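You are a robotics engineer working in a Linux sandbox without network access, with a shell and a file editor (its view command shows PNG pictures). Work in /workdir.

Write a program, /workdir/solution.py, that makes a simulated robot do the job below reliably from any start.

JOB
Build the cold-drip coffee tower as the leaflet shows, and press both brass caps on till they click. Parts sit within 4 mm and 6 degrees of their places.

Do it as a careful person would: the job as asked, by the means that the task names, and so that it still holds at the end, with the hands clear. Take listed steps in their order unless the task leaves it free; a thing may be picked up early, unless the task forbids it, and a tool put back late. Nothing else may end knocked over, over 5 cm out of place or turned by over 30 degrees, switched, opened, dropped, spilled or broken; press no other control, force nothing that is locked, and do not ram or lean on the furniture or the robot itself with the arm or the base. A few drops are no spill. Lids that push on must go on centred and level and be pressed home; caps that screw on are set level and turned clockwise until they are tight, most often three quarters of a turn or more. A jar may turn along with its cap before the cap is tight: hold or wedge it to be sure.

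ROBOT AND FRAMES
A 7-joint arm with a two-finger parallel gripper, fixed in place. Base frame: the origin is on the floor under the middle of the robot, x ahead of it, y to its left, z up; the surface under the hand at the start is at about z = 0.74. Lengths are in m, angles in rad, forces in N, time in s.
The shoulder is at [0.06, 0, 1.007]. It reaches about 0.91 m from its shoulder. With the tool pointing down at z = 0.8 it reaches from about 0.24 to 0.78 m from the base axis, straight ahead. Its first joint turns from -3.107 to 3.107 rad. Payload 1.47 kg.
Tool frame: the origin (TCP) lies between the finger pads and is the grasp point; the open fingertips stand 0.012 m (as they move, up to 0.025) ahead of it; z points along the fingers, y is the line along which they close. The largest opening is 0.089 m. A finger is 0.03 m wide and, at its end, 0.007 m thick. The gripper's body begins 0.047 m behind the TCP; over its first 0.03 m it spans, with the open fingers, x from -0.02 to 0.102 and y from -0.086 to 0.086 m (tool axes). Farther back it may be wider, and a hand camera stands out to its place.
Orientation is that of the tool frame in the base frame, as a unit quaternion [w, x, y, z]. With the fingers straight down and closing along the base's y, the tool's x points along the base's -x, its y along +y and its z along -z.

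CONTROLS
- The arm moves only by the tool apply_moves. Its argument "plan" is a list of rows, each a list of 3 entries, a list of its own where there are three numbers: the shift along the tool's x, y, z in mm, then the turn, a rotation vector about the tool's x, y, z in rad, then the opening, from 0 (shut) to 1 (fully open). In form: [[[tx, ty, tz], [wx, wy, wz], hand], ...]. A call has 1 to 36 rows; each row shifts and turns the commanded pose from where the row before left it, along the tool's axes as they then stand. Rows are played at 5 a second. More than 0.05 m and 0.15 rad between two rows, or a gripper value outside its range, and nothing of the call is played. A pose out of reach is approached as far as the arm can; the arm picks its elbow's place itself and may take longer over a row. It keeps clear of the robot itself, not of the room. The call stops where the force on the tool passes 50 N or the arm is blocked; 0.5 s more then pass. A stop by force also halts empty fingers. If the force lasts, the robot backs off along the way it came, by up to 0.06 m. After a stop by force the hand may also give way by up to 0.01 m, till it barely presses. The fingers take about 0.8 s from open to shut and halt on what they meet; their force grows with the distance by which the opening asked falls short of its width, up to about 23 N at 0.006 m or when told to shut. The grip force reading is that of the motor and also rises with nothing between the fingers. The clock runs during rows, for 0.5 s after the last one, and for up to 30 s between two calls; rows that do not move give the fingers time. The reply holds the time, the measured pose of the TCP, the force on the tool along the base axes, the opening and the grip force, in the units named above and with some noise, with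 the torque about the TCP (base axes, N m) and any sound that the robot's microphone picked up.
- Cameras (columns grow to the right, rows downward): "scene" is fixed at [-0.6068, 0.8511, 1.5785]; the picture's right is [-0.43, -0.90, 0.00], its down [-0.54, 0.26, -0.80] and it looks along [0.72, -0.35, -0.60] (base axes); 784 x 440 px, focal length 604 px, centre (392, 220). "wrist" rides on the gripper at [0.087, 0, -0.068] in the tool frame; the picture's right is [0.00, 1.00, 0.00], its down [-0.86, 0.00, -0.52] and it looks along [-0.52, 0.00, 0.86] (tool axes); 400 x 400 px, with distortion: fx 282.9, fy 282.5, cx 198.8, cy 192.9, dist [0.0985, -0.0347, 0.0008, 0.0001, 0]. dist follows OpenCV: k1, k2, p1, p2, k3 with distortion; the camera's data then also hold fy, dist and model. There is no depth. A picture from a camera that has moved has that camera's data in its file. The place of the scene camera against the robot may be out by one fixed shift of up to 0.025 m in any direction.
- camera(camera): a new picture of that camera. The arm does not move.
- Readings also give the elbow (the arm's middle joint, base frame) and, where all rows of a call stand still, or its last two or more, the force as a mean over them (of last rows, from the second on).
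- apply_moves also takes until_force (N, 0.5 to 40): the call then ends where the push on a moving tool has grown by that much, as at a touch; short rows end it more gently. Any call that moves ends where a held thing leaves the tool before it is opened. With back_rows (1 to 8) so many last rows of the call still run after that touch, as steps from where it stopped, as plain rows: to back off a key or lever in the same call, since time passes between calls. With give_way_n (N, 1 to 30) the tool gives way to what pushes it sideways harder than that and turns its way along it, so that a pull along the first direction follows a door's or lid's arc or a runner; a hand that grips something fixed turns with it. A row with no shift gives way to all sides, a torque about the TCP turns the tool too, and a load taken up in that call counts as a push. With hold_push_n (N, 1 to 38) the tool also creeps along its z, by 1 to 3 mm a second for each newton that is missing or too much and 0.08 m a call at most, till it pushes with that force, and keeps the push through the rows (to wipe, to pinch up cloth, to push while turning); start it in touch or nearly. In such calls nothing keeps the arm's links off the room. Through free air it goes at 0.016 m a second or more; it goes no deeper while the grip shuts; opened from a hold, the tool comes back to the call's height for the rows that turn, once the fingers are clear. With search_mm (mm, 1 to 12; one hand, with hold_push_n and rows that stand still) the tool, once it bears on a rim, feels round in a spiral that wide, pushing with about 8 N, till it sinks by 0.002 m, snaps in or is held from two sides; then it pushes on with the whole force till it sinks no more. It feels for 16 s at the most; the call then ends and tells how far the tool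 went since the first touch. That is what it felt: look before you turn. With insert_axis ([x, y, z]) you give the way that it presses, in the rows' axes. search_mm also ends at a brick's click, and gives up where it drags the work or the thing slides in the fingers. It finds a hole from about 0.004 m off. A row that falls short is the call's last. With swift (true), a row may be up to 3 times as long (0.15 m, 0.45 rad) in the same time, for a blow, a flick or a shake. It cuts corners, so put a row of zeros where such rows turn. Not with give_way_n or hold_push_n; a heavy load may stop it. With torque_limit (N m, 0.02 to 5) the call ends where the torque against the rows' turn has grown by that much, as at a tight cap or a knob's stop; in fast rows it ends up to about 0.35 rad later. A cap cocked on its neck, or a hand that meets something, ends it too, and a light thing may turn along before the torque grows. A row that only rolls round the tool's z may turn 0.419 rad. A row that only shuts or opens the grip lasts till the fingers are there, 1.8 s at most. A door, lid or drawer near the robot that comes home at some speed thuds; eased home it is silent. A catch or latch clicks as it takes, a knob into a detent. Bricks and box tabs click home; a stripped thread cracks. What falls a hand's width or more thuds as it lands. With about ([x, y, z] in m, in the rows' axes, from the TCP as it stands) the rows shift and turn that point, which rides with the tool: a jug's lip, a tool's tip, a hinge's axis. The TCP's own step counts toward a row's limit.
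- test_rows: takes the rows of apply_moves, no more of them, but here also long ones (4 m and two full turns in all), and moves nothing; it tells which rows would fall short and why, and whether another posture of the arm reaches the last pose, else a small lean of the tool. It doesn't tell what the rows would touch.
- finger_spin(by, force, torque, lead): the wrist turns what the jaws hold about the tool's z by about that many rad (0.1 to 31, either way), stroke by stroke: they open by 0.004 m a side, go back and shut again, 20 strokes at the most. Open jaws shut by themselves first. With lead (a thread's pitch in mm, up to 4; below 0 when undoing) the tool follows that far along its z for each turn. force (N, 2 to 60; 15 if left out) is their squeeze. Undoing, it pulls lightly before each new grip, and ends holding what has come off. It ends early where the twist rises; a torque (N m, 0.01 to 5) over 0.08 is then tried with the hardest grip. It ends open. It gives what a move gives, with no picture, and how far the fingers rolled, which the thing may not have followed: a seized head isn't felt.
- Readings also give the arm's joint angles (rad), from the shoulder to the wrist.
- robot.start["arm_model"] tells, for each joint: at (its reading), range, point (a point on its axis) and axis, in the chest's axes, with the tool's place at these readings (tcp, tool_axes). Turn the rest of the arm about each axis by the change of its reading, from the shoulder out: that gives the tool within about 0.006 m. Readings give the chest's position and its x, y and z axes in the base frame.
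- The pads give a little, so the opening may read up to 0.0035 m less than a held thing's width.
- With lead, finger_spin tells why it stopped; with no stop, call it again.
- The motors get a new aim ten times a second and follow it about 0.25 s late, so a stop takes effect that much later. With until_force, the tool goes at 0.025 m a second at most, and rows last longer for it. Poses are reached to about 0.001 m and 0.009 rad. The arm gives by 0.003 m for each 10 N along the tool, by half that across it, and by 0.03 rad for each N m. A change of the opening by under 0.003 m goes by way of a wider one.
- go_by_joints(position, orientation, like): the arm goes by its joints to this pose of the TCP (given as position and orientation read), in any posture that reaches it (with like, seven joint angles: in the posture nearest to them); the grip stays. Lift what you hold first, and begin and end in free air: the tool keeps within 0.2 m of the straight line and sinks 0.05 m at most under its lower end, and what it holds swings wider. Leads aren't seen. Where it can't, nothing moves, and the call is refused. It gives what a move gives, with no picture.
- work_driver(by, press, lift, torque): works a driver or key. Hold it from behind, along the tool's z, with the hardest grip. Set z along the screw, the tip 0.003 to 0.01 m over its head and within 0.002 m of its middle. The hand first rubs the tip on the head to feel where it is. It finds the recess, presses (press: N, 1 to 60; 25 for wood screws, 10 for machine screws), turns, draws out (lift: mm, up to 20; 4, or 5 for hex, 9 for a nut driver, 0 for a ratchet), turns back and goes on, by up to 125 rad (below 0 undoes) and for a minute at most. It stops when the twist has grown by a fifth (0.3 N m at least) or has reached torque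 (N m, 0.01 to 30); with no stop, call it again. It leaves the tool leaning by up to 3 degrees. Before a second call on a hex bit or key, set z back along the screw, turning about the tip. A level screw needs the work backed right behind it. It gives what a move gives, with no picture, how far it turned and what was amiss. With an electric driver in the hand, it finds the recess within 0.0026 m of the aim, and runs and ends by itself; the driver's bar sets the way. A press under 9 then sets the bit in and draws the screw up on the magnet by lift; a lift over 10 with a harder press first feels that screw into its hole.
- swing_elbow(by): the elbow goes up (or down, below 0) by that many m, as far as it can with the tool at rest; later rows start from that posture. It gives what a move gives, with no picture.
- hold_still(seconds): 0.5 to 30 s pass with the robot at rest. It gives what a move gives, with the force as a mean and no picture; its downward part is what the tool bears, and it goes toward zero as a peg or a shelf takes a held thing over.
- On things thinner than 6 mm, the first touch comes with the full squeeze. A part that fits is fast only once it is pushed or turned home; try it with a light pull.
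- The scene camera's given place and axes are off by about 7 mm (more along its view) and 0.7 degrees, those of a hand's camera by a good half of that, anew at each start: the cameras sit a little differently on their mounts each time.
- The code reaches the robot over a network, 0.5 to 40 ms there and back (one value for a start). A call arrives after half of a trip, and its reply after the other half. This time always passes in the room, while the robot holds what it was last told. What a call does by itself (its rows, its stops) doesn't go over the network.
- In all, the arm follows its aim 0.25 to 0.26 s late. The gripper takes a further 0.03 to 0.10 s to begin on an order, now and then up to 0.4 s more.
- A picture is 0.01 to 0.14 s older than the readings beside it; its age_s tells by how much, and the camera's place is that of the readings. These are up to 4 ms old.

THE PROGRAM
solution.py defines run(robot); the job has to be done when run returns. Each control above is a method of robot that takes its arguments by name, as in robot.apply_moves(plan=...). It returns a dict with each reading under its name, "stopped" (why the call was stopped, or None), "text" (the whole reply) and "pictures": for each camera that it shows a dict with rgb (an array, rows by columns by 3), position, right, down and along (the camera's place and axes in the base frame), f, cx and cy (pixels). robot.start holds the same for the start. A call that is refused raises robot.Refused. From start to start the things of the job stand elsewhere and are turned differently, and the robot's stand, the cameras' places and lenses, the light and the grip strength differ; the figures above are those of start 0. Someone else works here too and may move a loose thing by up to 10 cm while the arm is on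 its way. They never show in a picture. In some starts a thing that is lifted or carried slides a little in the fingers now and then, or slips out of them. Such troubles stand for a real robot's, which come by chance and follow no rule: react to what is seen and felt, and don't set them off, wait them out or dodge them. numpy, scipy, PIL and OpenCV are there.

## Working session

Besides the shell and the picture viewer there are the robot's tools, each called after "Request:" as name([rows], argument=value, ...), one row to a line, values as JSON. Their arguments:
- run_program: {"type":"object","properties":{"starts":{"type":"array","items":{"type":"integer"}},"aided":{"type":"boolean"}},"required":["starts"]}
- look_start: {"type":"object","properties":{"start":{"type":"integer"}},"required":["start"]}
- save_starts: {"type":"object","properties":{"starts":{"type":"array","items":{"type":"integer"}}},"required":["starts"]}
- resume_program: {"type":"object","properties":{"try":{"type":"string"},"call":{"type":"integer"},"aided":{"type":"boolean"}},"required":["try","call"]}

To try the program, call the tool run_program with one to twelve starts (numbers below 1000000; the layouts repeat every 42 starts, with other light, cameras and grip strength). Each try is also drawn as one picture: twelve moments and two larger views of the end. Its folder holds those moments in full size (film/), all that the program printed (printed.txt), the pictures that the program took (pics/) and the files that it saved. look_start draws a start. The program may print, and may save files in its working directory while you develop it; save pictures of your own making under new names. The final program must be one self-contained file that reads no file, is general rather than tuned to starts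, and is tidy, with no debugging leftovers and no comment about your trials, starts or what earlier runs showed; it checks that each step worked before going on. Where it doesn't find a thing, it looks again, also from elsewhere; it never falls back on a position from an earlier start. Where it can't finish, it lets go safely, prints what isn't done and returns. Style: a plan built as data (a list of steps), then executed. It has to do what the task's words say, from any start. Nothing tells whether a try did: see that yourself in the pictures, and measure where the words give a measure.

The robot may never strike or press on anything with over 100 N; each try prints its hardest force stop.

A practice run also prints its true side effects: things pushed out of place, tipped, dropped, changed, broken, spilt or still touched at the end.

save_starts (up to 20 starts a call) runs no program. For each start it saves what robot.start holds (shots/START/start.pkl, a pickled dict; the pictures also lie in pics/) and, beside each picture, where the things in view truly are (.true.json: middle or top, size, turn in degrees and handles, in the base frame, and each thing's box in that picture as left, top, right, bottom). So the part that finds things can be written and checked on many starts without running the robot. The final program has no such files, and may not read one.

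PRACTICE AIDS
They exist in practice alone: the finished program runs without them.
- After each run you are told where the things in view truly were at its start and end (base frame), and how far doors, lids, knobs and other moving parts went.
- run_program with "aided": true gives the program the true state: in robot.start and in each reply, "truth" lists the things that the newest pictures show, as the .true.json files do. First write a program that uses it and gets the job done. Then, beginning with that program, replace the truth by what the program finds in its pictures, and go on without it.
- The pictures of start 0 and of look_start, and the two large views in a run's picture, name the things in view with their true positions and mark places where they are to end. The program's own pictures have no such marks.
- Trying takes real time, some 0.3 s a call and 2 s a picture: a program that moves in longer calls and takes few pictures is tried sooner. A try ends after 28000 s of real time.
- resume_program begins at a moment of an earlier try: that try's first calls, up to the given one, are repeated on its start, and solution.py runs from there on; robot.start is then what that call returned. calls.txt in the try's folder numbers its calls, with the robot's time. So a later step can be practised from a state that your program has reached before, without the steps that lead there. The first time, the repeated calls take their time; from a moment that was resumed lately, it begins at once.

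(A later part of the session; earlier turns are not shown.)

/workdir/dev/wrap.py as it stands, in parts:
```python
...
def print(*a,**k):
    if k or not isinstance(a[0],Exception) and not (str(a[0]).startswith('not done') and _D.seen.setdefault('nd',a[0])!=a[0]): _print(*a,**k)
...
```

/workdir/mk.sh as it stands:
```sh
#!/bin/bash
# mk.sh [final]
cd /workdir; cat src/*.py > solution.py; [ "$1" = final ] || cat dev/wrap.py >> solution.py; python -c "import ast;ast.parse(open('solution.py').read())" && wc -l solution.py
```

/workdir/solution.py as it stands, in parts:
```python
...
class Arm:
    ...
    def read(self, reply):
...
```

```bash
cd /workdir && cat src/e_bench.py
```

```text
# ---------------------------------------------------------------- what is where

DETOUR = 2.5  # the cost of having to take a part once more


class Bench:
    """What is known of the things: the tower so far, the loose parts and the fixtures."""

    def __init__(self, base):
        self.base = base
        self.fitted = {}  # by the step that fitted them
        self.loose, self.fixtures = [], []
        self.mat_tint = None
        self.ground = self.insets = None  # points of the table within the kit, and how far within
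        self.snags = []  # tool poses at which a grip has failed
        self.first_views, self.first_parts = [], []  # the kit as it was at the start
        self.axes = {}  # which way each kind of part pointed when it was last let go

    @property
    def tower(self):
        return [self.base, *self.fitted.values()]

    @property
    def things(self):
        return self.tower + self.loose + self.fixtures

    @property
    def vessels(self):
        return [part for part in self.loose + self.tower if part.shape.bore]

    def vessel_of(self, part):
        """The open vessel that a part has fallen into, if any."""
        points = part.pose.outward(part.shape.hull)
        for vessel in self.vessels:
            inside = vessel.pose.inward(points)
            inside = inside[inside[:, 2] < vessel.shape.height - 3 * MM]
            if len(inside) and inside[:, 2].min() > 0 and length(inside[:, :2]).max() < (vessel.shape.bore + 3) * MM:
                return vessel if part.shape.radius < vessel.shape.bore * MM else None

    def room(self, *without):
        return Room([thing for thing in self.things if thing not in without], self.snags)

    def missing(self):
        names = [thing.name for thing in self.things]
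        return [name for name in PARTS if names.count(name) < SHAPES[name].count]

    def drawn_place(self, step):
        """Where the leaflet has the step's part."""
        return self.base.pose @ Pose(np.array([step.side * PIN, 0, step.height * MM]), np.eye(3))

    def seat(self, step):
        """Where the step's part goes, given how the parts under it have come to sit."""
        place = self.drawn_place(step)
        offsets = {done.side: self.drawn_place(done).inward(thing.pose.outward(UP * thing.shape.height)) * [1, 1, 0]
                   for done, thing in self.fitted.items() if done.part == step.on and step.side in (0, done.side)}
        if not offsets:
            return place
        skew = (offsets[1][1] - offsets[-1][1]) / (2 * PIN) if len(offsets) == 2 else 0
        return place @ Pose(np.mean(list(offsets.values()), 0), turn(z=skew))

    def leads(self, views, clues, centre, radius):
        """Where the missing parts may be around centre, the likeliest first; toppled ones are sought in the clues."""
        centre, found, leads = np.r_[centre[:2], TABLE], [], []
        floors = [(centre, radius)]
        for plate in self.tower:
            if plate.shape.boxes and distance_to(plate, centre) < radius:
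                middle, top = plate.pose.p if radius > 0.1 else centre, plate.pose.p[2] + plate.shape.boxes[0][3] * MM
                floors += [(np.r_[middle[:2], height], min(radius, 0.12)) for height in (top, top - 12 * MM)]
        vessels = [vessel for vessel in self.vessels if distance_to(vessel, centre) < radius]
        floors += [(vessel.pose.outward(UP * (vessel.shape.drums[0][2] + 5) * MM), 0.03) for vessel in vessels]
        known = self.loose + [part for part in self.tower if part.shape.is_round]
        clues = [clue.without([part for part in known if part not in vessels]) for clue in clues]
        for name in self.missing():
            found += find_upright(views, name, centre, radius, self.mat_tint, self.things)
            find = find_fallen if SHAPES[name].is_round else find_propped
            for floor in floors if clues else ():
                found += map(self.weigh, find(views, clues, name, *floor, self.mat_tint, self.things))
        for thing in sorted(found, key=SCORE, reverse=True):
            taken = any(overlap(thing, other) for other in self.tower + self.loose + leads
                        if other is not self.vessel_of(thing))
            sunk = thing.pose.outward(thing.shape.hull)[:, 2].min() < TABLE - 8 * MM
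            if thing.score > GONE / 2 and not (taken or sunk or self.is_stranger(thing)):
                leads.append(thing)
        return leads

    def weigh(self, thing):
        """Scores a find lower if it floats, is sunk into something, or has turned end for end."""
        points = thing.pose.outward(thing.shape.hull)
        points = np.array([points, points - UP * 5 * MM])
        gaps = [points[..., 2] - TABLE, *(distance_to(other, points, 0) for other in self.things)]
        as_found, let_down = np.min(gaps, 2).T / MM
        thing.score *= np.interp(as_found.min(), (-9, -3.5), (0, 1))
        thing.score *= np.interp((np.minimum(as_found, 0) - let_down).max(), (1, 3), (0.75, 1))
        thing.score *= np.interp(thing.pose.R[:, 2] @ self.axes.get(thing.name, UP), (-0.9, -0.5), (0.8, 1))
        return thing

    def is_at_home(self, thing):
        return any(first.name == thing.name and length(thing.middle - first.middle) < 6 * MM
                   for first in self.first_parts)

    def is_stranger(self, thing):
        """Whether a find is something else that has been there from the start."""
        return not self.is_at_home(thing) and outline_match(self.first_views, [thing])[0] > 0.6 * thing.score

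    def changes(self, views):
        return [view.since(min(self.first_views, key=lambda first: length(first.camera.p - view.camera.p)))
                for view in views]

    def search(self, views, clues, centre, radius):
        """Counts the missing parts that show well as found."""
        for thing in self.leads(views, clues, centre, radius):
            if thing.score > (FOUND if thing.shape.is_round else SURE) and thing.name in self.missing():
                self.loose.append(thing)

    def find_on_seat(self, views, step, least_score):
        """Counts the step's part as fitted if it shows on its seat; else tells how it may be stuck there."""
        part = Thing(step.part, self.seat(step))
        home = find_nearby(views, part, disc(0, 3 * MM, MM), [np.eye(3)], self.things, (1, 1, 0.05, 0, 0, 1))
        shifts = np.vstack([disc(UP * height * MM, 0.012, 0.002) for height in np.arange(0, step.travel + 6, 2)])
        tilts = [np.eye(3), *(turn(*axis) for angle in (0.1, 0.2, 0.35) for axis in circle(angle, 0, 8))]
        stuck = find_nearby(views, part, shifts, tilts, self.things)
        if home.score > max(least_score, 0.75 * stuck.score) and length(home.pose.p - part.pose.p) < 4.5 * MM:
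            self.fitted[step] = home
        return rate(views, stuck, self.mat_tint, self.things)

    def is_gone(self, views, thing):
        score, in_sight = outline_match(views, [thing], self.things)
        return in_sight > 0.5 and score < GONE

    def forget_moved(self, views):
        """Forgets the loose parts that the views show to have gone, and tells which."""
        gone = [thing for thing in self.loose if self.is_gone(views, thing)]
        self.loose = [thing for thing in self.loose if thing not in gone]
        return gone

    def move_tower(self, pose):
        before = self.base.pose
        for thing in self.tower:
            thing.pose = nudged(thing.pose, np.r_[pose.p - before.p, 0, 0, pose.yaw - before.yaw], before.p, np.eye(3))

    def follow_tower(self, views):
        """Fits the tower to the views; tells whether it is where it was taken to be."""
        before = self.base.pose
        fit(views, self.tower, (1, 1, 0, 0, 0, 0.5), self.things)
        self.base.score, in_sight = outline_match(views, self.tower, self.things)
        if self.base.score < FOUND:
            self.move_tower(before)
        return self.base.score >= FOUND or in_sight < 0.25

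    def refind_tower(self, views):
        """Finds the tower after a shift, and forgets its newest parts if they have come off."""
        before = self.base.pose
        outline = np.vstack([thing.outline_in(before) for thing in self.tower])
        outline = thinned(outline[unhidden(views[-1], before.outward(outline[:, :3]), self.tower)], 80)
        options = []
        for pose in [before, *best_poses(views, outline, disc(before.p, 0.13, 3 * MM),
                                         [turn(z=angle) @ before.R for angle in np.radians(np.arange(-88, 91, 2))], 4)]:
            self.move_tower(pose)
            self.follow_tower(views)
            options.append((-self.base.score, self.base.pose))
        cost, pose = min(options, key=COST)
        self.move_tower(pose if -cost > FOUND else before)
        while -cost > FOUND and self.fitted and self.is_gone(views, self.tower[-1]):
            self.fitted.popitem()

    def room_at(self, step, without=None):
        """The room as it will be when the step's turn has come."""
        earlier = [done for done in PLAN[:PLAN.index(step)] if done.action == "fit"]
        used = {done.part for done in earlier} - {step.part}
        tower = [Thing(done.part, self.drawn_place(done)) for done in earlier]
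        loose = [thing for thing in self.loose if thing.name not in used and thing is not without]
        return Room([self.base, *tower, *loose, *self.fixtures])

    def free_spots(self, part, footprint):
        """Places on the table for a part, the roomiest first."""
        others = [thing for thing in self.things if thing is not part]
        setting = (0.3 * np.minimum(distance_to(self.base, self.ground), 0.12) + np.minimum(self.insets, 0.06)
                   - 2 / 3 * (length(self.ground[:, :2] - SHOULDER[:2]) - 0.45) ** 2)
        for other in others:
            if other in self.loose and not other.is_upright:
                setting += np.minimum(distance_to(other, self.ground), 0.14)
        spots = []
        for spin in spins(np.pi if part.shape.is_round else np.pi / 12, np.pi):
            points = self.ground[:, None] + footprint @ spin.T
            gaps = np.min([distance_to(other, points).min(1) for other in others], 0)
            merit = np.minimum(gaps, 0.05) + setting
            spots += [(-merit[i], Pose(self.ground[i], spin)) for i in np.flatnonzero(gaps > 0.008)]
        return [pose for _, pose in sorted(spots, key=COST)[:150]]

    def parking(self, part, grip):
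        """The cost and the tool's pose for setting a part down: upright, or else on its side or its edge."""
        best = self.parking_at(part, grip, 0)
        if best[0] > DETOUR and abs(lean_of(grip.tool)) > 0.7:
            cost, tool = self.parking_at(part, grip, 1.2 if part.shape.is_flat else np.pi / 2)
            best = min(best, (cost + DETOUR, tool), key=COST)
        return best

    def parking_at(self, part, grip, tilt):
        """Finds a spot where a part can be set down at this tilt, and is easy to take again."""
        step = next(step for step in PLAN if step.part == part.name)
        room, shape = self.room(part), SHAPES[part.name]
        in_spot = stance(shape, grip, tilt)
        if not -0.9 < lean_of(in_spot) < 1.5:
            return np.inf, None
        later, again, footprint = self.room_at(step, part), grips(shape)[0].tool, shape.hull
        if tilt:
            foot = -(in_spot @ grip.tool.inverse()).R[:, 2]
            later, again = room, Pose(UP * (shape.radius + 0.02), hand(np.arctan2(foot[1], foot[0]), 0.75))
            footprint = circle(np.hypot(shape.radius, shape.height / 2), 0, 24)
        best = np.inf, None
        for rank, spot in enumerate(self.free_spots(part, footprint)):
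            likes = likenesses(shape, spot)
            now = room.costs([like @ in_spot for like in likes], grip.width + 8 * MM, headroom(shape))
            then = later.costs([like @ again for like in likes], grip.width + 12 * MM, 0.05)
            costs = now + (then if tilt else then.min()) + 0.02 * rank
            best = min(best, (costs.min(), likes[costs.argmin()] @ in_spot), key=COST)
            if best[0] < 0.02 * rank + 0.6:
                break
        return best

    def turning(self, part, parking=None):
        """The best way to take a part so as to stand it up, or to bring it where parking says."""
        room, takes, parking = self.room(part), {}, parking or self.parking
        for grip in cross_grips(part.shape):
            lean = round(lean_of(grip.tool), 2)
            if grip.cost < takes.setdefault(lean, Take(np.inf)).cost:
                takes[lean] = min(takes[lean], take_with(room, part, grip), key=COST)
        best = Take(np.inf)
        for take in sorted(takes.values(), key=COST):
            if take.cost + 0.6 < best.cost:
                best = min(best, take._replace(cost=take.cost + parking(part, take.grip)[0]), key=COST)
        return best

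    def hindrance(self, part):
        """The way to take the nearest loose part that crowds this one."""
        points = part.pose.outward(part.shape.hull)
        gaps = [(distance_to(other, points).min(), other) for other in self.loose if other is not part]
        takes = (best_take(self.room(other), other) if other.is_upright else self.turning(other)
                 for gap, other in sorted(gaps, key=COST) if gap < 0.05)
        return next((take for take in takes if take.cost < np.inf), None)

    def way_out(self, part):
        """The short shift that gives a part most room within reach; a toppled one can only roll or fall flat."""
        points, others = part.pose.outward(part.shape.hull), self.room(part).things
        aside = 0.025 * unit(np.cross(part.pose.R[:, 2 if part.shape.is_round else 0], UP))
        ways = circle(0.025, 0, 12) if part.is_upright else (aside, -aside)
        return max(ways, key=lambda way: min(distance_to(other, points + way).min() for other in others)
                   - max(0.65, length((part.middle + way - SHOULDER)[:2])))

    def mark_ground(self):
        border = ConvexHull([thing.pose.p[:2] + aside[:2] for thing in [self.base, *self.loose]
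                             for aside in circle(0.02, 0, 6)]).equations
        points = disc(self.base.pose.p, 0.45, 0.015)
        insets = -(points[:, :2] @ border[:, :2].T + border[:, 2]).max(1)
        self.ground, self.insets = points[insets > 0], insets[insets > 0]

    def find_stands(self, views):
        for name, kept in (("rack", "shelf"), ("peg board", "dark post")):
            parts = [thing for thing in self.loose if kept in thing.name]
            stand = parts and find_stand(views, name, parts, self.things)
            if stand and stand.score > FOUND:
                self.fixtures.append(stand)
```

```bash
cd /workdir && cat src/f_build.py
```

```text
# ---------------------------------------------------------------- the work

# Looks at the kit: the spot seen (left of the base, beyond it), the hand's yaw and its lean.
SURVEY = ((0.2, 0.04, 0.4, 0.5), (0.25, -0.15, 1.3, 0.35), (0.2, -0.07, 2.6, 0.1), (0, -0.15, 0, 0.15),
          (-0.16, 0.05, 0, 0.5), (-0.3, 0.02, -0.7, 0.45), (-0.26, -0.17, -1.6, 0.35), (-0.17, 0.02, -2.7, 0.1))
PATCHES = ((0, 0), (0, -0.2), (0.22, -0.15), (0.25, 0.08), (0, 0.16), (-0.25, 0.08), (-0.22, -0.15),
           (-0.42, -0.1), (0.42, -0.1))
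NUDGES = np.vstack([np.zeros((2, 3)), circle(1.5 * MM, 0, 5)])  # off the aim, for a part that does not go in
AWKWARD = 3.5  # a grip's cost from which it pays to move the part first
POUR = 2.5  # the tilt at which a vessel is emptied
TRIES = 24


class Builder:
    def __init__(self, robot):
        self.robot, self.arm = robot, Arm(robot)
        self.bench = None
        self.held = self.grip = None  # the part in the hand, and how it is held
        self.taken_at = None  # the tool's pose when it was gripped
        self.moved = set()  # the kinds of parts that were set down on a free spot
        self.tries = Counter()  # spent on each step
        self.clicked = set()  # the sides on which a cap was heard to click

    @property
    def undone(self):
        fitted = self.bench.fitted if self.bench else {}
        return [step for step in PLAN if step._replace(action="fit") not in fitted
                or step.action == "press" and step.side not in self.clicked]

    # ---- getting about

    def travel(self, goal):
        """Goes to the goal over everything; an arm that has wound itself up is unwound on the way."""
        arm = self.arm
        if arm.is_wound_up:
            self.go_over([arm.polar[0], 0.52, 1.17, 0, 0, 0])
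            self.attempt(arm.unwind)
        self.go_over(drawn_in(to_polar(goal)))

    def go_over(self, polar):
        arm = self.arm
        if self.held:
            bulk = arm.opening, self.grip.tool.inward(self.held.shape.hull), self.held.shape.hold.slide / 2
        else:
            bulk = max(arm.jaws, arm.opening), (), 0
        tools = self.bench.room(self.held).route(arm.polar, np.array(polar), *bulk)
        if not arm.follow(tools + tools[-1:]):
            raise Trouble(f"the arm was stopped on its way: {arm.stopped}")

    def rise(self, by):
        self.arm.line(from_polar(drawn_in(to_polar(self.arm.aim.raised(by)))), step=0.01)

    def viewpoint(self, spot, axes, height):
        """The tool's pose, at this height and within reach, from which the camera looks at a spot."""
        sight = axes @ [-0.4, 0, 0.92]
        place = spot - axes @ self.arm.mount.pose.p
        polar = to_polar(Pose(place + sight * (height - place[2]) / sight[2], axes))
        polar[1] = max(polar[1], 0.3)
        return from_polar(drawn_in(polar))

    def look_from(self, tool):
        if self.bench:
            self.travel(tool)
        else:
            tools = sweep(self.arm.polar, to_polar(tool))
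            self.arm.follow(tools + tools[-1:] * 2)
        return self.arm.look()

    def look_round(self):
        base = self.bench.base.pose.p
        axes = turn(z=bearing(base))
        height = max(1.08, self.bench.tower[-1].middle[2] + 0.12)
        looks = SURVEY if self.arm.polar[3] > -0.3 else SURVEY[::-1]
        return [self.look_from(self.viewpoint(base + axes @ [out, left, 0], axes @ hand(yaw, lean), height))
                for left, out, yaw, lean in looks]

    def look_about(self, spot, lowest=np.inf):
        """Looks at a spot from three sides: from over everything, or from as near to lowest as there is room."""
        spot, side, views = np.r_[spot[:2], TABLE], np.copysign(1.4, self.arm.polar[3]), []
        by_tower = length(spot[:2] - self.bench.base.pose.p[:2]) < 0.3
        highest = max([0.98] + [thing.middle[2] + 0.12 for thing in self.bench.tower if by_tower])
        for yaw, lean in ((side, 0.05), (0, 0.35), (-side, 0.05)):
            tools = [self.viewpoint(spot, hand(bearing(spot) + yaw, lean), height)
                     for height in np.linspace(min(lowest, highest), highest, 6)]
            leeway = self.bench.room().leeway(tools, OPEN, margin=0.02)
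            views.append(self.look_from(next((tool for tool, free in zip(tools, leeway) if free == 1), tools[-1])))
        return views

    # ---- finding things

    def find_base(self):
        scene = self.robot.start["pictures"]["scene"]
        eye, along = np.array(scene["position"]), np.array(scene["along"])
        ahead = bearing(eye + along * (0.8 - eye[2]) / along[2])
        for aside, out in itertools.product((0, 0.5, -0.5, 1, -1, 1.5, -1.5), (0.58, 0.42)):
            spot = from_polar([ahead + aside, out, TABLE, 0, 0, 0]).p
            view = self.look_from(self.viewpoint(spot, hand(ahead + aside, 0.5), 1.17))
            base = find_upright([view], "base", spot, 0.32, None)[0]
            if base.score > FOUND:
                return base, view
        raise Trouble("the tower's base is nowhere in sight")

    def survey(self):
        base, overview = self.find_base()
        bench = self.bench = Bench(base)
        views = [overview, *self.look_round()]
        calibrate(views, [base], (16, 12, 8, 6, 4, 3, 2, 2))
        around = np.vstack([circle(radius, 0, 40) for radius in (0.115, 0.13, 0.145)])
        bench.mat_tint = log_tint(views, base.pose.outward(around))
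        bench.search(views, (), base.pose.p, 0.45)
        bench.fixtures.append(find_leaflet(views, base.pose, bearing(base.pose.p)))
        for yaw in (-1.6, 0, 1.6):
            tool = Pose(base.pose.p + UP * 0.12, hand(bearing(base.pose.p) + yaw))
            if bench.room().costs([tool], OPEN, 0)[0] < 2:
                self.travel(tool)
                views.append(self.arm.look())
        calibrate(views, [base, *bench.loose], (6, 4, 3, 2, 1.5, 1.5), zoom_slack=0.01)
        if bench.missing():
            self.look_everywhere()
        bench.find_stands(views)
        bench.mark_ground()
        bench.first_views, bench.first_parts = views[1:1 + len(SURVEY)], [replace(part) for part in bench.loose]

    def look_everywhere(self, wanted=PARTS):
        """Goes over the kit and its surroundings, patch by patch, till none of the wanted parts is missing."""
        bench = self.bench
        axes = turn(z=bearing(bench.base.pose.p))
        for left, out in PATCHES:
            if set(wanted) & set(bench.missing()):
                spot = bench.base.pose.p + axes @ [out, left, 0]
                views = self.look_about(spot)
                bench.forget_moved(views)
                clues = [view.without([bench.base, *bench.fixtures]) for view in views]
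                self.follow_up(views, bench.leads(views, clues, spot, 0.2), FOUND)

    def follow_up(self, views, leads, least_score):
        """Takes a closer look at the best leads."""
        for lead in leads[:2 + len(self.bench.missing())]:
            if lead.score > least_score and lead.name in self.bench.missing():
                tallest = max(SHAPES[name].height for name in self.bench.missing())
                closer = self.look_about(lead.middle, lead.middle[2] + max(0.1, tallest + 0.04))
                self.bench.search(views + closer, closer, lead.middle, 0.04)

    def take_stock(self, spot):
        """Brings what is known up to date, starting from a spot where something has changed."""
        bench = self.bench
        views = [self.arm.look()]
        self.rise(max(0.0, 0.94 - self.arm.aim.p[2]))
        views += self.look_about(spot)
        if distance_to(bench.base, np.r_[spot[:2], TABLE]) < 0.04:
            bench.refind_tower(views)
            step = next(iter(self.undone), PLAN[-1])
            if step.action == "fit" and step.part in bench.missing():
                stuck = bench.find_on_seat(views, step, SURE)
                if step not in bench.fitted and stuck.score > SURE:
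                    bench.loose.append(stuck)
        bench.forget_moved(views)
        self.follow_up(views, bench.leads(views, views, spot, 0.04), LIKELY)
        self.follow_up(views, bench.leads(views, (), spot, 0.25), FOUND)
        if bench.missing():
            views = self.look_round()
            bench.forget_moved(views)
            self.follow_up(views, bench.leads(views, bench.changes(views), bench.base.pose.p, 0.5), 0)

    # ---- handling parts

    def pick(self, take):
        """Looks at the part from close by, grips it and lifts it off its place."""
        arm, bench, part = self.arm, self.bench, take.part
        in_part = part.pose.inverse() @ take.tool
        arm.jaws = OPEN
        self.travel(take.tool.raised(headroom(part.shape)))
        views = [arm.look()]
        self.sight(views, part)
        for thing in bench.forget_moved(views):
            raise Trouble(f"the {thing.name} is not where it was")
        arm.set_jaws(take.grip.opening)
        bench.snags.append(part.pose @ in_part)
        if not arm.line((part.pose @ in_part).raised(0.004), step=0.005, rest=1, until_force=4):
            raise Trouble(f"the fingers met something beside the {part.name}")
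        self.sight([*views, arm.look()], part)
        tool = part.pose @ in_part
        if not arm.ease(tool, until_force=4) and arm.pose.p[2] > tool.p[2] + 2.5 * MM:
            raise Trouble(f"the fingers met something beside the {part.name}")
        arm.set_jaws(0)
        if abs(arm.opening - take.grip.width + MM) > 4 * MM:
            arm.set_jaws(take.grip.opening)
            raise Trouble(f"the fingers missed the {part.name}")
        tool, across = part.pose.inverse() @ arm.pose, in_part.R[:, 1]
        self.held, self.grip = part, take.grip._replace(tool=tool.shifted(across * (across @ (in_part.p - tool.p))))
        self.taken_at = arm.pose
        if not arm.line(arm.aim.raised(0.035), step=0.01):
            raise Trouble(f"the {part.name} did not come up: {arm.stopped}")
        self.check_grip()
        bench.snags.clear()

    def sight(self, views, part):
        """Pins down a loose part's pose; the last view must show it, and the same way round."""
        bench, others = self.bench, self.bench.room(part).things
        has_two_ends = part.shape.is_round and part.name != "beaker"
        options = [part, Thing(part.name, part.upended)] if has_two_ends else [part]
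        for option in options:
            option.pose = levelled(option)
            fit(views, [option], (3, 3, 0.03, 0.3, 0.3, 2), others)
            rate(views[-1:], option, None, others)
        if options[-1].score > max(FOUND, 1.3 * part.score):
            part.pose = options[-1].pose
            raise Trouble(f"the {part.name} is the other way round")
        if part.score < (FOUND if len(views) == 1 else GONE):
            bench.loose.remove(part)
            raise Trouble(f"the {part.name} is not where it was")

    def is_holding(self):
        return self.held and self.arm.opening > 4 * MM

    def check_grip(self):
        if self.arm.opening < self.grip.width - 5 * MM:
            raise Trouble(f"the {self.held.name} has slipped off the pads")

    def follow_held(self, view, grip):
        """Sees how the part has slid in the fingers since it was taken with this grip."""
        part, things = self.held, self.bench.things
        across = view.tool.R[:, 1]
        ahead = unit(np.cross(across, UP))
        axes = np.c_[ahead, across, np.cross(ahead, across)]
        expected = view.tool @ grip.tool.inverse()
        pads = view.tool.outward(UP * (tip_depth(view.opening) - PAD * MM / 2))
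        slides, options = np.arange(-2 * MM, part.shape.hold.slide, 2 * MM), []
        for down, tip in itertools.product(slides, np.linspace(-0.24, 0.24, 9)):
            part.pose = nudged(expected, np.array([0, 0, -down, 0, tip, 0]), pads, axes)
            fit([view], [part], (0.08, 0.05, 3, 0.3, 2, 0.5), things, (3, 2, 1.5), axes, pads)
            slip = part.pose @ expected.inverse()
            doubt = np.interp(slip.tilt, (0.015, 0.05), (0, 0.15)) + min(0.05, 5 * length(slip.outward(pads) - pads))
            options.append((doubt - outline_match([view], [part], things)[0], part.pose))
        _, part.pose = min(options, key=COST)
        if rate([view], part, None, things).score < GONE:
            raise Trouble(f"the {part.name} is not to be made out in the fingers")
        self.grip = grip._replace(tool=part.pose.inverse() @ view.tool)

    def seating(self, step):
        """The tool's pose with the held part on its seat."""
        cost, tool = seating_tool(self.bench.room(self.held), step, self.bench.seat(step), self.grip)
        if cost == np.inf:
            raise Trouble(f"the {step.part} can't be seated as it is held")
        return tool

    def seat_held(self, step):
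        """Lines the held part up over its seat and lowers it till it bears there."""
        arm, bench, grip = self.arm, self.bench, self.grip
        lift = (step.travel + 8) * MM + self.held.shape.hold.slide
        for nudge in NUDGES:
            tool = self.seating(step)
            in_seat = bench.seat(step).inverse() @ tool @ self.grip.tool.inverse()
            self.travel(tool.raised(lift))
            self.check_grip()
            view = arm.look()
            self.follow_held(view, grip)
            if not bench.follow_tower([view]) or bench.is_gone([view], bench.tower[-1]):
                raise Trouble("the tower is not as it was")
            tool = (bench.seat(step) @ in_seat @ self.grip.tool).shifted(nudge)
            arm.sounds.clear()
            if self.lower(tool, step.travel * MM):
                return
            arm.line(arm.aim.raised(max(0.0, tool.p[2] + lift - arm.aim.p[2])), step=0.005, until_force=10)
            if self.held.score < SURE:
                break
        raise Trouble(f"the {step.part} will not go onto its seat")

    def lower(self, tool, travel):
        """Tells whether the held part came to bear with the tool at this pose."""
        arm = self.arm
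        heights = travel + 5 * MM, travel + 2 * MM, -10 * MM
        free = arm.line(tool.raised(travel + 8 * MM), step=0.005, until_force=5)
        free = free and all(arm.ease(tool.raised(height)) for height in heights)
        if self.is_holding() and 2 * MM < arm.pose.p[2] - tool.p[2] < travel - 2 * MM:
            arm.line(Pose(np.r_[arm.pose.p[:2], tool.p[2] - 10 * MM], arm.aim.R), step=0.002, until_force=8)
        self.check_grip()
        return not free and arm.pose.p[2] - tool.p[2] < 2.7 * MM

    def let_go(self):
        """Opens as far as there is room and rises clear; the part counts as missing till it is seen again."""
        arm, bench, part = self.arm, self.bench, self.held
        room, openings = bench.room(part), self.grip.width + np.array([12, 8, 5, 3.5]) * MM
        arm.set_jaws(next((wide for wide in openings if room.leeway([arm.pose], wide)[0] > 0.4), openings[-1]))
        bench.axes[part.name] = arm.pose.R @ self.grip.tool.R[2]
        bench.loose.remove(part)
        self.held = None
        self.rise(headroom(part.shape))
        arm.set_jaws(OPEN)

    def set_down(self, tool=None):
        """Sets the held part down at this tool pose, or else on a free spot, or else back; tells where."""
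        tool = tool or self.bench.parking(self.held, self.grip)[1] or self.taken_at
        spot = Thing(self.held.name, tool @ self.grip.tool.inverse()).middle
        self.travel(tool.raised(0.01 + 2 * self.held.shape.hold.slide))
        self.arm.line(tool.raised(-0.012), step=0.003, until_force=3)
        self.let_go()
        return spot

    def move_aside(self, take):
        self.pick(take)
        self.moved.add(take.part.name)
        self.take_stock(self.set_down())

    def point_at(self, part, spot):
        """Brings the shut fingertips over a spot on a part; returns the tool's pose in touch with it."""
        room, options = self.bench.room(part), []
        for lean in (0, 0.15, 0.3, 0.6):
            axes = hand(0, lean)
            in_spot = Pose(-axes @ [-0.012 * (lean > 0), 0, tip_depth(0)], axes)
            tools = [Pose(spot, spin) @ in_spot for spin in spins(np.pi / 18)]
            options += zip(room.costs(tools, 0, 0.02) + 5 * lean, tools)
        cost, tool = min(options, key=COST)
        if cost == np.inf:
            raise Trouble(f"the {part.name} can't be reached")
        self.arm.jaws = 0
        self.travel(tool.raised(0.02))
        return tool

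    def feel_mouth(self, part):
        """Feels which way up a standing glass is that looks alike at both ends."""
        tool = self.point_at(part, part.top)
        is_open = self.arm.ease(tool.raised(-0.012), until_force=3)
        self.arm.line(tool.raised(0.03))
        if is_open != part.is_upright:
            part.pose = part.upended

    def free(self, part):
        """Makes room for the fingers at a part that can't be taken."""
        bench = self.bench
        if (vessel := bench.vessel_of(part)) in bench.loose:
            self.pour_out(part, vessel)
        elif (part.shape.is_round or part.is_upright) and (take := bench.hindrance(part)):
            self.move_aside(take)
        else:
            self.draw_out(part)

    def pour_out(self, part, vessel):
        """Tips a vessel low over the table and shakes out the part that has fallen in."""
        arm, bench = self.arm, self.bench
        bench.loose.remove(part)
        take = bench.turning(vessel, partial(bench.parking_at, tilt=POUR))
        if take.cost == np.inf:
            raise Trouble(f"the {part.name} can't be tipped out of the {vessel.name}")
        tipped = bench.parking_at(vessel, take.grip, POUR)[1].raised(0.025)
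        mouth = (tipped @ take.grip.tool.inverse()).R[:, 2]
        level = Pose(tipped.p + UP * 0.03, tipped.R @ turn(y=np.sign(lean_of(take.grip.tool))))
        self.pick(take)
        self.travel(level)
        if arm.line(tipped) and arm.follow([tipped.shifted(-0.04 * mouth), tipped, tipped] * 5):
            arm.line(level)
        self.take_stock(self.set_down(self.taken_at))

    def draw_out(self, part):
        """Slides, rolls or tips a part a little way into the open, with the fingertips on its top."""
        arm, way = self.arm, self.bench.way_out(part)
        tool = self.point_at(part, part.top - way * 0.2 * (not part.is_upright))
        arm.ease(tool.raised(-0.008), until_force=2)
        arm.line(arm.aim.shifted(way), step=0.003, hold_push_n=3)
        self.recover()

    def recover(self):
        """After a trouble: empties the hand and looks at how things stand."""
        arm = self.arm
        arm.settle()
        spot = arm.pose.p
        if self.held and not self.is_holding():
            self.bench.loose.remove(self.held)
            self.held = None
        self.rise(0.04)
        if self.held:
            self.take_stock(self.set_down())
        arm.set_jaws(OPEN)
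        self.take_stock(spot)

    # ---- the steps

    def fetch_early(self, step):
        """Brings parts forward that the growing tower would get in the way of."""
        bench = self.bench
        for later in self.undone:
            for part in [thing for thing in bench.loose if thing.name == later.part != step.part]:
                then = best_take(bench.room_at(later, part), part).cost
                take = best_take(bench.room(part), part) if then > AWKWARD else Take(np.inf)
                if take.cost + AWKWARD < then and take.cost + bench.parking(part, take.grip)[0] + 1 < then:
                    self.move_aside(take)

    def fit(self, step):
        bench = self.bench
        if step.part not in [thing.name for thing in bench.loose]:
            self.tries[step] += TRIES // 4
            self.look_everywhere([step.part])
        for part in bench.loose:
            if part.name == "beaker" and abs(part.pose.R[2, 2]) > UPRIGHT and not bench.is_at_home(part):
                self.feel_mouth(part)
            if part.shape.is_round and not part.is_upright and (take := bench.turning(part)).cost < np.inf:
                return self.move_aside(take)
        self.fetch_early(step)
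        parts = [thing for thing in bench.loose if thing.name == step.part]
        if not parts:
            raise Trouble(f"no {step.part} is in sight")
        take = min((best_take(bench.room(part), part, step, bench.seat(step)) for part in parts), key=COST)
        if take.cost == np.inf or take.grip.cost > AWKWARD and step.part not in self.moved:
            take = min((best_take(bench.room(part), part) for part in parts), key=COST)
            return self.move_aside(take) if take.cost < np.inf else self.free(parts[0])
        if step.part == "brass cap":
            self.clicked.discard(step.side)
        self.pick(take)
        self.seat_held(step)
        self.let_go()
        self.check_seat(step)
        if step.part == "brass cap":
            self.note_click(step)

    def check_seat(self, step):
        """Looks, from two sides if need be, whether the part has stayed on its seat."""
        arm, views = self.arm, []
        for yaw in (0, -np.copysign(1.2, arm.polar[3])):
            if yaw:
                self.travel(Pose(arm.aim.p + UP * 0.02, turn(z=yaw) @ arm.aim.R))
            views.append(arm.look())
            self.bench.find_on_seat(views, step, LIKELY)
            if step in self.bench.fitted:
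                return
        raise Trouble(f"the {step.part} is not on its seat")

    def note_click(self, step):
        if any(word in sound for sound in self.arm.sounds for word in ("snap", "click")):
            self.clicked.add(step.side)

    def press(self, step):
        """Presses a cap with the shut fingertips, a little harder each time, till it clicks."""
        arm, bench = self.arm, self.bench
        cap = bench.fitted[step._replace(action="fit")]
        tool = self.point_at(cap, cap.top)
        arm.sounds.clear()
        for force in (8, 14, 22):
            if step.side not in self.clicked:
                arm.ease(tool.raised(-0.02), until_force=force)
                self.note_click(step)
        arm.line(tool.raised(0.03))
        if step.side not in self.clicked:
            raise Trouble("the cap did not click")

    def build(self):
        """Works through the plan; a step that fails is tried again after a fresh look."""
        smooth = True
        while self.undone and self.tries[step := self.undone[0]] < TRIES:
            self.tries[step] += 1
            smooth = self.attempt(getattr(self, step.action), step) if smooth else self.attempt(self.recover)

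    def stand_clear(self):
        if self.is_holding():
            self.arm.settle()
            self.set_down()
        self.held, self.arm.jaws = None, OPEN
        if self.bench:
            self.travel(from_polar([bearing(self.bench.base.pose.p), 0.33, 1.15, 0, 0, 0]))

    def attempt(self, work, *details):
        """Tells whether the work went through; if not, prints why."""
        try:
            work(*details)
        except (Trouble, self.robot.Refused) as trouble:
            print(trouble)
            return False
        return True


def run(robot):
    builder = Builder(robot)
    if builder.attempt(builder.survey) or builder.attempt(builder.survey):
        builder.build()
    for _ in range(3):
        if builder.attempt(builder.stand_clear):
            break
    for step in builder.undone:
        print(f"not done: {step.action} {step.part}")
```

```bash
cd /workdir && sed -n 355,367p src/a_data.py; sed -n 1,235p src/b_vision.py
```

```text
    def top(self):
        """The point of a part's outside that lies over its middle, or on a plate beside its hole."""
        tilt, shape, axes = self.pose.tilt, self.shape, self.pose.R
        if not shape.is_round:
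            beside = self.middle - np.copysign(0.03, axes[:, 0] @ self.middle) * axes[:, 0]
            return beside + UP / 2 / max(abs(axes[2, 2]) / shape.height, abs(axes[2, 1]) / (shape.hold.width * MM))
        return self.middle + UP / max(2 * abs(np.cos(tilt)) / shape.height, np.sin(tilt) / shape.radius)

    def outline_in(self, frame):
        pose, rows = frame.inverse() @ self.pose, self.shape.outline
        return np.c_[pose.outward(rows[:, :3]), rows[:, 3:6] @ pose.R.T, rows[:, 6]]


# ---------------------------------------------------------------- seeing

OPEN = 0.089
GONE, LIKELY, FOUND, SURE = 0.2, 0.3, 0.38, 0.48  # grades for the share of a thing's outline that meets edges


def tip_depth(opening):
    """How far the fingertips stand ahead of the TCP; they swing on 55 mm links."""
    return np.sqrt(0.055 ** 2 - (opening / 2 - 0.009) ** 2) - 0.030


class Mount:
    """The wrist camera's pose in the tool frame, and its true focal length over the given one."""

    def __init__(self):
        axes = np.array([[0, 1, 0], [-0.856, 0, -0.517], [-0.517, 0, 0.856]])
        self.pose = Pose(np.array([0.0866, 0, -0.0682]), unit(axes).T)
        self.zoom = 1.0


class View:
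    """A wrist picture, with the tool's pose and opening when it was taken."""

    def __init__(self, picture, tool, opening, mount):
        self.tool, self.opening, self.mount = tool, opening, mount
        self.given_focal = picture["f"], picture.get("fy", picture["f"])
        self.centre = float(picture["cx"]), float(picture["cy"])
        self.dist = [float(k) for k in picture.get("dist", [0] * 5)]
        self.image = cv2.GaussianBlur(picture["rgb"].astype(np.float32), (0, 0), 0.6)
        self.image *= 160 / max(np.percentile(self.image, 85), 40)
        self.aim()

    @cached_property
    def vivid(self):
        """The picture with stronger colours, for things that lie in their own shadow."""
        cast = unit(np.median(self.image, (0, 1)))
        return 3.5 * self.image - 2.5 * (self.image @ cast)[..., None] * cast

    def aim(self):
        """Places the camera by its mount and maps the edges that the fingers leave free."""
        self.camera = self.tool @ self.mount.pose
        self.focal = [float(focal * self.mount.zoom) for focal in self.given_focal]
        dx, dy = (cv2.Sobel(self.image, -1, *order, scale=1 / 8) for order in ((1, 0), (0, 1)))
        xx, xy, yy = (cv2.GaussianBlur(square.sum(2), (0, 0), 0.7) for square in (dx * dx, dx * dy, dy * dy))
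        strength = xx + yy + 20
        self.field = np.dstack([(yy - xx) / strength, -2 * xy / strength, np.ones_like(xx)])
        self.free = np.pad(np.ones_like(xx[3:-3, 3:-3], np.uint8), 3)
        section = ((0, 0), (0.008, 0), (0, 0.06), (0.03, 0.06))
        finger = np.array([[x, self.opening / 2 + out, tip_depth(self.opening) - back]
                           for x in (-0.016, 0.016) for out, back in section])
        self.blank(self.tool.outward(finger * [1, side, 1]) for side in (-1, 1))

    def distort(self, x, y):
        k1, k2, p1, p2, k3 = self.dist
        r2 = np.minimum(x * x + y * y, 1.5)
        gain = 1 + r2 * (k1 + r2 * (k2 + r2 * k3)) + 2 * (p1 * y + p2 * x)
        return np.stack([(x * gain + p2 * r2) * self.focal[0] + self.centre[0],
                         (y * gain + p1 * r2) * self.focal[1] + self.centre[1]], -1)

    def project(self, points):
        local = self.camera.inward(points)
        flat = np.clip(local[..., :2] / np.maximum(local[..., 2:], 1e-3), -5, 5)
        return self.distort(flat[..., 0], flat[..., 1])

    def shows(self, points):
        return sample(self.free, self.project(points)[None], cv2.INTER_NEAREST)[0] > 0

    def blank(self, solids):
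        """Leaves out the parts of the picture that convex solids cover; each is given by points."""
        free = np.ones_like(self.free)
        for points in solids:
            if (self.camera.inward(points)[:, 2] > 0).all():
                cv2.fillConvexPoly(free, cv2.convexHull(self.project(points).round().astype(np.int32)), 0)
        self.keep(cv2.erode(free, np.ones((5, 5))))

    def keep(self, mask):
        self.free = self.free & mask
        self.field = self.field * self.free[..., None]

    def without(self, things):
        view = copy.copy(self)
        view.blank(thing.pose.outward(thing.shape.hull) for thing in things if thing.shape.height)
        return view

    def since(self, earlier):
        """This view without what an earlier one from the same place shows too."""
        pixels = np.dstack(np.indices(self.free.shape)[::-1])
        rays = np.dstack([(pixels - self.centre) / self.focal, np.ones(self.free.shape)]) @ self.camera.R.T
        points = self.camera.p + rays * (TABLE - self.camera.p[2]) / np.minimum(rays[..., 2:], -0.1)
        old_pixels = np.clip(pixels + earlier.project(points) - self.project(points), 0, pixels[-1, -1])
        new, old = (np.log(cv2.GaussianBlur(image, (0, 0), 1.5) + 20)
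                    for image in (self.image, sample(earlier.image, old_pixels)))
        old += np.median(new - old, (0, 1))
        change = np.maximum(new - cv2.dilate(old, np.ones((5, 5))), cv2.erode(old, np.ones((5, 5))) - new)
        changed = cv2.erode(np.uint8(change.max(2) > 0.035) & self.free, np.ones((3, 3)))
        view = copy.copy(self)
        view.keep(cv2.dilate(changed, np.ones((21, 21))))
        return view


def sample(image, pixels, how=cv2.INTER_LINEAR):
    return cv2.remap(image, np.asarray(pixels, np.float32), None, how)


def unhidden(view, points, others):
    seen = view.shows(points)
    for other in others:
        if seen.any() and not other.shape.bore:
            seen &= ~other.shape.hides(other.pose.inward(points), other.pose.inward(view.camera.p))
    return seen


class Edges(NamedTuple):
    points: np.ndarray  # the outline's points in sight
    slopes: np.ndarray  # how many pixels each moves across the outline per metre of shift
    gaps: np.ndarray    # pixels from each to the picture's edge; nan where there is none


def match_edges(view, thing, others, reach):
    """Looks for the picture's edge within reach pixels of each outline point; close up, 0.6 mm count as a pixel."""
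    shape, pose, eye = thing.shape, thing.pose, view.camera.p
    points, tangents = pose.outward(shape.outline[:, :3]), shape.outline[:, 3:6] @ pose.R.T
    points = points + shape.outline[:, 6:] * grazing(tangents, eye - points, shape.outline[:, 6:])
    seen = unhidden(view, points, [other for other in others if other is not thing])
    if not shape.bore:
        seen &= ~shape.hides(pose.inward(points), pose.inward(eye))
    seen &= length(np.cross(tangents, unit(eye - points))) > 0.15
    if not seen.any():
        return Edges(np.zeros((0, 3)), np.zeros((0, 3)), np.zeros(0))
    points, tangents = points[seen], tangents[seen]
    pixels = view.project(points)
    rates = (view.project(points[:, None] + 1e-5 * np.eye(3)) - pixels[:, None]) / 1e-5
    along = unit(np.einsum("ni,nij->nj", tangents, rates))
    across = along[:, ::-1] * [-1, 1]
    slopes = np.einsum("nij,nj->ni", rates, across)
    scale = np.maximum(1, 0.6 * MM * length(slopes))[:, None]
    offsets = np.arange(-reach - 1, reach + 1.1, 0.5)
    line = pixels[:, None] + (across * scale)[:, None] * offsets[:, None]
    image = view.image if thing.is_upright else view.vivid
    before, on, after = (sample(image, line + k * along[:, None], cv2.INTER_CUBIC) for k in (-1, 0, 1))
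    profile = (before + on + after) / 3
    contrast = length(profile[:, 2:] - profile[:, :-2])
    left, peak, right = contrast[:, :-2], contrast[:, 1:-1], contrast[:, 2:]
    askew = length(after - before)[:, 2:-2] / 2
    offsets = offsets[2:-2]
    is_edge = (peak >= left) & (peak > right) & (peak > 3.5) & (askew < 0.5 * peak)
    merit = is_edge * np.sqrt(peak) * np.exp(-0.5 * (offsets / (0.6 * reach)) ** 2)
    best = np.arange(len(points)), merit.argmax(1)
    bend = np.minimum(left[best] - 2 * peak[best] + right[best], -1e-6)
    gaps = offsets[best[1]] + 0.25 * (left[best] - right[best]) / bend
    return Edges(points, slopes / scale, np.where(is_edge[best], gaps, np.nan))


def grazing(axes, to_eye, bulge):
    """From a drum's axis toward the line where the sight grazes it, per unit of bulge."""
    aside = np.cross(axes, to_eye)
    near = np.clip(bulge / (length(aside)[:, None] + 1e-9), -1, 1)
    return unit(aside) * np.sqrt(1 - near ** 2) + np.cross(unit(aside), axes) * near


def outline_match(views, group, others=()):
    """The share of the group's outline in sight that lies on edges, and how much is in sight."""
    edges = [match_edges(view, thing, others, 1.5) for view in views for thing in group]
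    hits = sum((np.abs(e.gaps) < 0.7).sum() for e in edges)
    seen = sum(len(e.gaps) for e in edges)
    return hits / (seen + 8), seen / len(group[0].shape.outline)


def edge_equations(edges, pivot, axes, reach):
    """Weighted rows (shift, turn about the pivot, both along axes) and gaps for least squares."""
    met = ~np.isnan(edges.gaps)
    slopes, gaps = edges.slopes[met], edges.gaps[met]
    weights = 1 / np.sqrt(1 + (gaps / (0.3 * reach)) ** 2)
    rows = np.c_[slopes @ axes, np.cross(edges.points[met] - pivot, slopes) @ axes]
    return rows * weights[:, None], gaps * weights


def nudged(pose, change, pivot, axes):
    rotation = turn(*axes @ change[3:])
    return Pose(pivot + axes @ change[:3] + rotation @ (pose.p - pivot), rotation @ pose.R)


def fit(views, group, slack, others=(), reaches=(4, 3, 2, 1.5), axes=np.eye(3), pivot=None):
    """Moves the group of things as one body onto the edges; slack is the likely error (mm, degrees)."""
    stiffness = 1 / np.maximum(np.r_[np.multiply(slack[:3], MM), np.radians(slack[3:])], 1e-6) ** 2
    pivot = group[0].middle if pivot is None else pivot
    total = np.zeros(6)
    for reach in reaches:
        pairs = [edge_equations(match_edges(view, thing, others, reach), pivot, axes, reach)
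                 for view in views for thing in group]
        rows, gaps = (np.concatenate(column) for column in zip(*pairs))
        change = np.linalg.solve(rows.T @ rows + np.diag(stiffness), rows.T @ gaps - stiffness * total)
        total += change
        for thing in group:
            thing.pose = nudged(thing.pose, change, pivot, axes)


def calibrate(views, things, reaches, zoom_slack=1e-5):
    """Fits the camera's mount together with the things' places; the first thing lies flat on the table."""
    mount = views[0].mount
    slack = np.r_[zoom_slack, np.tile([0.005] * 3 + [0.02] * 3, 1 + len(things))]
    slack[9:12] = 1e-6
    things[0].pose = Pose(np.r_[things[0].pose.p[:2], TABLE], turn(z=things[0].pose.yaw))
    for reach in reaches:
        normal, right = np.diag(slack ** -2.0), np.zeros(len(slack))
        for view, (i, thing) in itertools.product(views, enumerate(things)):
            edges = match_edges(view, thing, things, reach)
            own, gaps = edge_equations(edges, thing.middle, np.eye(3), reach)
            depths = view.camera.inward(edges.points[~np.isnan(edges.gaps)])[:, 2]
            rows = np.c_[-depths * (own[:, :3] @ view.camera.R[:, 2]),
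                         -edge_equations(edges, view.camera.p, view.tool.R, reach)[0], own]
            index = np.r_[0:7, 6 * i + 7:6 * i + 13]
            normal[np.ix_(index, index)] += rows.T @ rows
            right[index] += rows.T @ gaps
        zoom, *changes = np.linalg.solve(normal, right)
        changes = np.reshape(changes, (-1, 6))
        mount.zoom *= 1 + zoom
        mount.pose = nudged(mount.pose, changes[0], mount.pose.p, np.eye(3))
        for thing, change in zip(things, changes[1:]):
            thing.pose = nudged(thing.pose, change, thing.middle, np.eye(3))
        for view in views:
            view.aim()


def agreement(views, outline, places, rotations):
    """How well the outline runs along edges, for each place and each rotation."""
    total = np.zeros((2, len(places), len(rotations)))
    batch = max(1, min(30000, 100000 // (len(rotations) * len(outline))))
    for view in views:
        to_camera = np.swapaxes(rotations, 1, 2) @ view.camera.R
        points, tangents = (np.moveaxis(part @ to_camera, -1, 0).astype(np.float32)
                            for part in (outline[:, :3], outline[:, 3:6]))
        bulge = outline[:, 6].astype(np.float32)
        origins = view.camera.inward(places).astype(np.float32)
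        near = np.flatnonzero(np.abs(origins[:, :2]).max(1) < 0.7 * origins[:, 2] + np.abs(points).max())
```

```bash
cd /workdir && cat dev/wrap.py; awk 'length>120' src/*.py; ./mk.sh final; python - <<'E'
import ast,re
s=open('solution.py').read()
t=ast.parse(s)
names=set()
for n in ast.walk(t):
    if isinstance(n,(ast.FunctionDef,ast.ClassDef)): names.add(n.name)
    if isinstance(n,(ast.Import,ast.ImportFrom)):
        for a in n.names: names.add(a.asname or a.name)
for n in t.body:
    if isinstance(n,ast.Assign):
        for x in ast.walk(n.targets[0]):
            if isinstance(x,ast.Name): names.add(x.id)
for n in sorted(names):
    if len(re.findall(r'\b'+n+r'\b',s))<2: print('unused',n)
# unused locals
for f in ast.walk(t):
    if isinstance(f,ast.FunctionDef):
        st={x.id for x in ast.walk(f) if isinstance(x,ast.Name) and isinstance(x.ctx,ast.Store)}|{a.arg for a in f.args.args}
        ld={x.id for x in ast.walk(f) if isinstance(x,ast.Name) and isinstance(x.ctx,ast.Load)}
        u=st-ld-{'_','self'}
        if u: print(f.name,u)
E
```

```text
# ================= dev wrapper =================
import pickle as _pk, sys as _sys, time as _time, traceback as _tb
np.set_printoptions(suppress=True,linewidth=200,precision=1)
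_NAME={'tower base':'base','coffee beaker':'beaker','brass dripper':'dripper'}
_DROP={}
class _D: dropped=set(); seen={}; truth=None; shots=[]; last=None; log=None; b=None; step=None; t=0
def _say(*a): print(f'{_D.t:6.1f}',*a,file=_D.log,flush=True)
def _who(n=2):
    f=_sys._getframe(n); out=[]
    while f and len(out)<3:
        if isinstance(f.f_locals.get('self'),Builder) and not f.f_code.co_name.startswith(('_','<')): out.append(f.f_code.co_name)
        f=f.f_back
    return '<'.join(out)
def _true(t):
    c=[x for x in _D.truth or [] if _NAME.get(x['name'],x['name'])==t.name]
    if not c: return ''
    x=min(c,key=lambda x:length(t.middle-x['centre'])); return f"dT={(t.middle-x['centre'])*1000} tiltT={x['tilt']}"
def _desc(t): return f"{t.name} s={t.score:.2f} at {t.middle*1000} tilt {np.degrees(t.pose.tilt):.1f} {_true(t)}"
class _Proxy:
    def __init__(s,r): s.r=r; s.start=r.start; s.Refused=r.Refused; _D.truth=r.start.get('truth'); _D.last=r.start; s.n=0
    def __getattr__(s,name):
        def call(**kw):
            s.n+=1; drop=False; _D.lastname=name
            if name=='swing_elbow': _D.j0=_D.b.arm.joints
            if _D.t>2400: raise RuntimeError('too long')
            if name=='apply_moves' and _DROP and _D.b.held and _who()=='go_over<travel<seat_held' and _D.step not in _D.dropped:
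                _D.dropped.add(_D.step); rng=np.random.default_rng(int(_D.b.arm.pose.p[0]**2*1e9)); drop=rng.random()<_DROP.get(_D.b.held.name,0)
                if drop:
                    P=kw['plan']; k=int(rng.integers(0,max(1,min(12,len(P)-5)))); w=min(1,(_D.b.arm.opening+.008)/OPEN)
                    kw['plan']=P[:k]+[[a,b,w] for a,b,c in P[k:k+3]]+[[[0,0,0],[0,0,0],c] for c in (w,w,0,0)]; _say('INJECT',_D.b.held.name,k,len(P))
            try: r=getattr(s.r,name)(**kw)
            except s.Refused as e: _say('REFUSED',name,e); raise
            if drop: r=dict(r,stopped='the held thing left the tool')
            _D.truth=r.get('truth',_D.truth)
            for x in r.get('truth',[]):
                old=_D.seen.setdefault(x['name'],[]); nm=_NAME.get(x['name'],x['name']); c=np.array(x['centre'])
                if all(length(o-c)>.004 for o in old):
                    if nm in SHAPES and len(old)>=SHAPES[nm].count and not (_D.b.held and _D.b.held.name==nm): _say(f'#{s.n} TRUTH MOVED',nm,'to',c*1000,'tilt',x['tilt'])
                    old.append(c)
            if name=='camera':
                b=_D.b; st=[(t.name,t.pose.p,t.pose.R,t is b.held) for t in b.bench.things] if b and b.bench else []
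                _D.shots.append(dict(n=s.n,who=_who(),step=tuple(_D.step or ()),pictures=r['pictures'],truth=_D.truth,things=st,grip=b.held and tuple(b.grip.tool),last={k:v for k,v in _D.last.items() if k not in('pictures','truth')},mount=(b.arm.mount.pose.p,b.arm.mount.pose.R,b.arm.mount.zoom)))
                _say(f'#{s.n} look',_who())
            elif 'position' in r:
                _D.last=r; _D.t=r['time']; _D.n=s.n
            return r
        return call
def _patch(cls,name,after):
    old=getattr(cls,name)
    def _new(self,*a,**k):
        out=old(self,*a,**k); after(self,out,*a,**k); return out
    setattr(cls,name,_new)
def _after_follow(arm,out,tools,**k):
    L=_D.last; g=tools[-1]; extra=[l for l in L['text'].split('\n') if l.split(':')[0] not in L and l.strip() and not l.startswith(('joints allow','stopped'))]
    _say(f"#{_D.n} {_who(3)} n={len(tools)} p={arm.pose.p*1000} err={(arm.pose.p-g.p)*1000} {np.degrees(length(rotvec(g.R.T@arm.pose.R))):.1f}d F={arm.force} w={arm.opening*1000:.1f}/{arm.jaws*1000:.0f}",k or '',(arm.stopped or '').replace('the force on the tool changed by as much as was asked','TOUCH').split('; the commanded')[0],' '.join(extra)[:200],'HEARD '+str(L['heard']) if L.get('heard') else '')
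_patch(Arm,'follow',_after_follow)
def _after_survey(b,out):
    m=b.arm.mount; _say('mount',(m.pose.p-Mount().pose.p)*1000,rotvec(m.pose.R@Mount().pose.R.T)*1000,f'{m.zoom:.4f}','missing',b.bench.missing(),'cpu',_time.process_time())
    for t in b.bench.things: _say('   ',_desc(t))
_patch(Builder,'survey',_after_survey)
_fit=fit
def fit(views,group,*a,**k):
    before=group[0].pose; mid=group[0].middle; out=_fit(views,group,*a,**k); f=_sys._getframe(1)
    if isinstance(f.f_locals.get('self'),(Builder,Bench)) and f.f_code.co_name!='follow_held':
        t=group[0]; sc=outline_match(views,group,_D.b.bench.things)
        _say('    fit',f.f_code.co_name,t.name,'moved',(t.middle-mid)*1000,np.degrees(rotvec(t.pose.R@before.R.T)),f's={sc[0]:.2f}/{sc[1]:.2f} tilt {np.degrees(t.pose.tilt):.1f}',_true(t))
    return out
_fh=Builder.follow_held
def _follow_held(b,view,g):
    was=view.tool@g.tool.inverse(); _fh(b,view,g); t=b.held
    _say('    HELD',t.name,'moved',(t.pose.p-was.p)@view.tool.R*1000,np.degrees(rotvec(t.pose.R@was.R.T))@view.tool.R,'s=%.2f/%.2f'%outline_match([view],[t],b.bench.things),f'tilt {np.degrees(t.pose.tilt):.1f}',_true(t))
Builder.follow_held=_follow_held
_patch(Builder,'lower',lambda b,o,tool,tr:_say('    LOWER',b.held.name,o,(b.arm.pose.p-tool.p)*1000))
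_patch(Builder,'check_seat',lambda b,o,step:_say('    SEATED',_desc(b.bench.fitted[step]),'off',(b.bench.fitted[step].pose.p-b.bench.drawn_place(step).p)*1000))
_patch(Bench,'leads',lambda b,o,v,c,ce,r:_D.step and b.missing() and [_say(f'    LEAD r={r} c={len(c)}',_desc(t)) for t in o[:2]])
_patch(Builder,'feel_mouth',lambda b,o,t:_say('    FELT',_desc(t)))
_pick=Builder.pick
def _pick2(b,take):
    _say('    TAKE',take.part.name,f'cost {take.cost:.1f}/{take.grip.cost:.1f}',take.grip.tool.p*1000,np.degrees(tipping(-take.grip.tool.R[:,2])[:2]),f'lean {lean_of(take.tool):.2f}',f'w {take.grip.opening*1000:.0f} spare {spare_reach(take.tool)*1000:.0f} yaw {to_polar(take.tool)[3]:.1f}'); return _pick(b,take)
Builder.pick=_pick2
def _step(name):
    old=getattr(Builder,name)
    def _new(self,step,*a,**k):
        _D.step=step; _say('==',*step[:3]); return old(self,step,*a,**k)
    setattr(Builder,name,_new)
_step('fit'); _step('press')
_patch(Builder,'__init__',lambda b,o,r:setattr(_D,'b',b))
_patch(Arm,'unwind',lambda a,o:_say('UNTWIST',_D.j0*10,a.joints*10,a.pose.p*1000,a.stopped,_D.lastname))
_fn=find_nearby
def find_nearby(views,t,*a,**k):
    o=_fn(views,t,*a,**k); _sys._getframe(1).f_code.co_name=='find_on_seat' and _say('    near',_desc(o),'off',(o.pose.p-t.pose.p)*1000); return o
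_patch(Trouble,'__init__',lambda e,o,*a:_say('TROUBLE',*a))
_print=print
def print(*a,**k):
    if k or not isinstance(a[0],Exception) and not (str(a[0]).startswith('not done') and _D.seen.setdefault('nd',a[0])!=a[0]): _print(*a,**k)
_run=run
def run(robot):
    _D.log=open('log.txt','w')
    try: _run(_Proxy(robot))
    except Exception: _say(_tb.format_exc()); print(_tb.format_exc()[-600:])
    finally:
        _pk.dump(_D.shots,open('shots.pkl','wb')); print('t',_D.t,'pics',len(_D.shots),'cpu',round(_time.process_time()))
1980 solution.py
unused __matmul__
unused run
```

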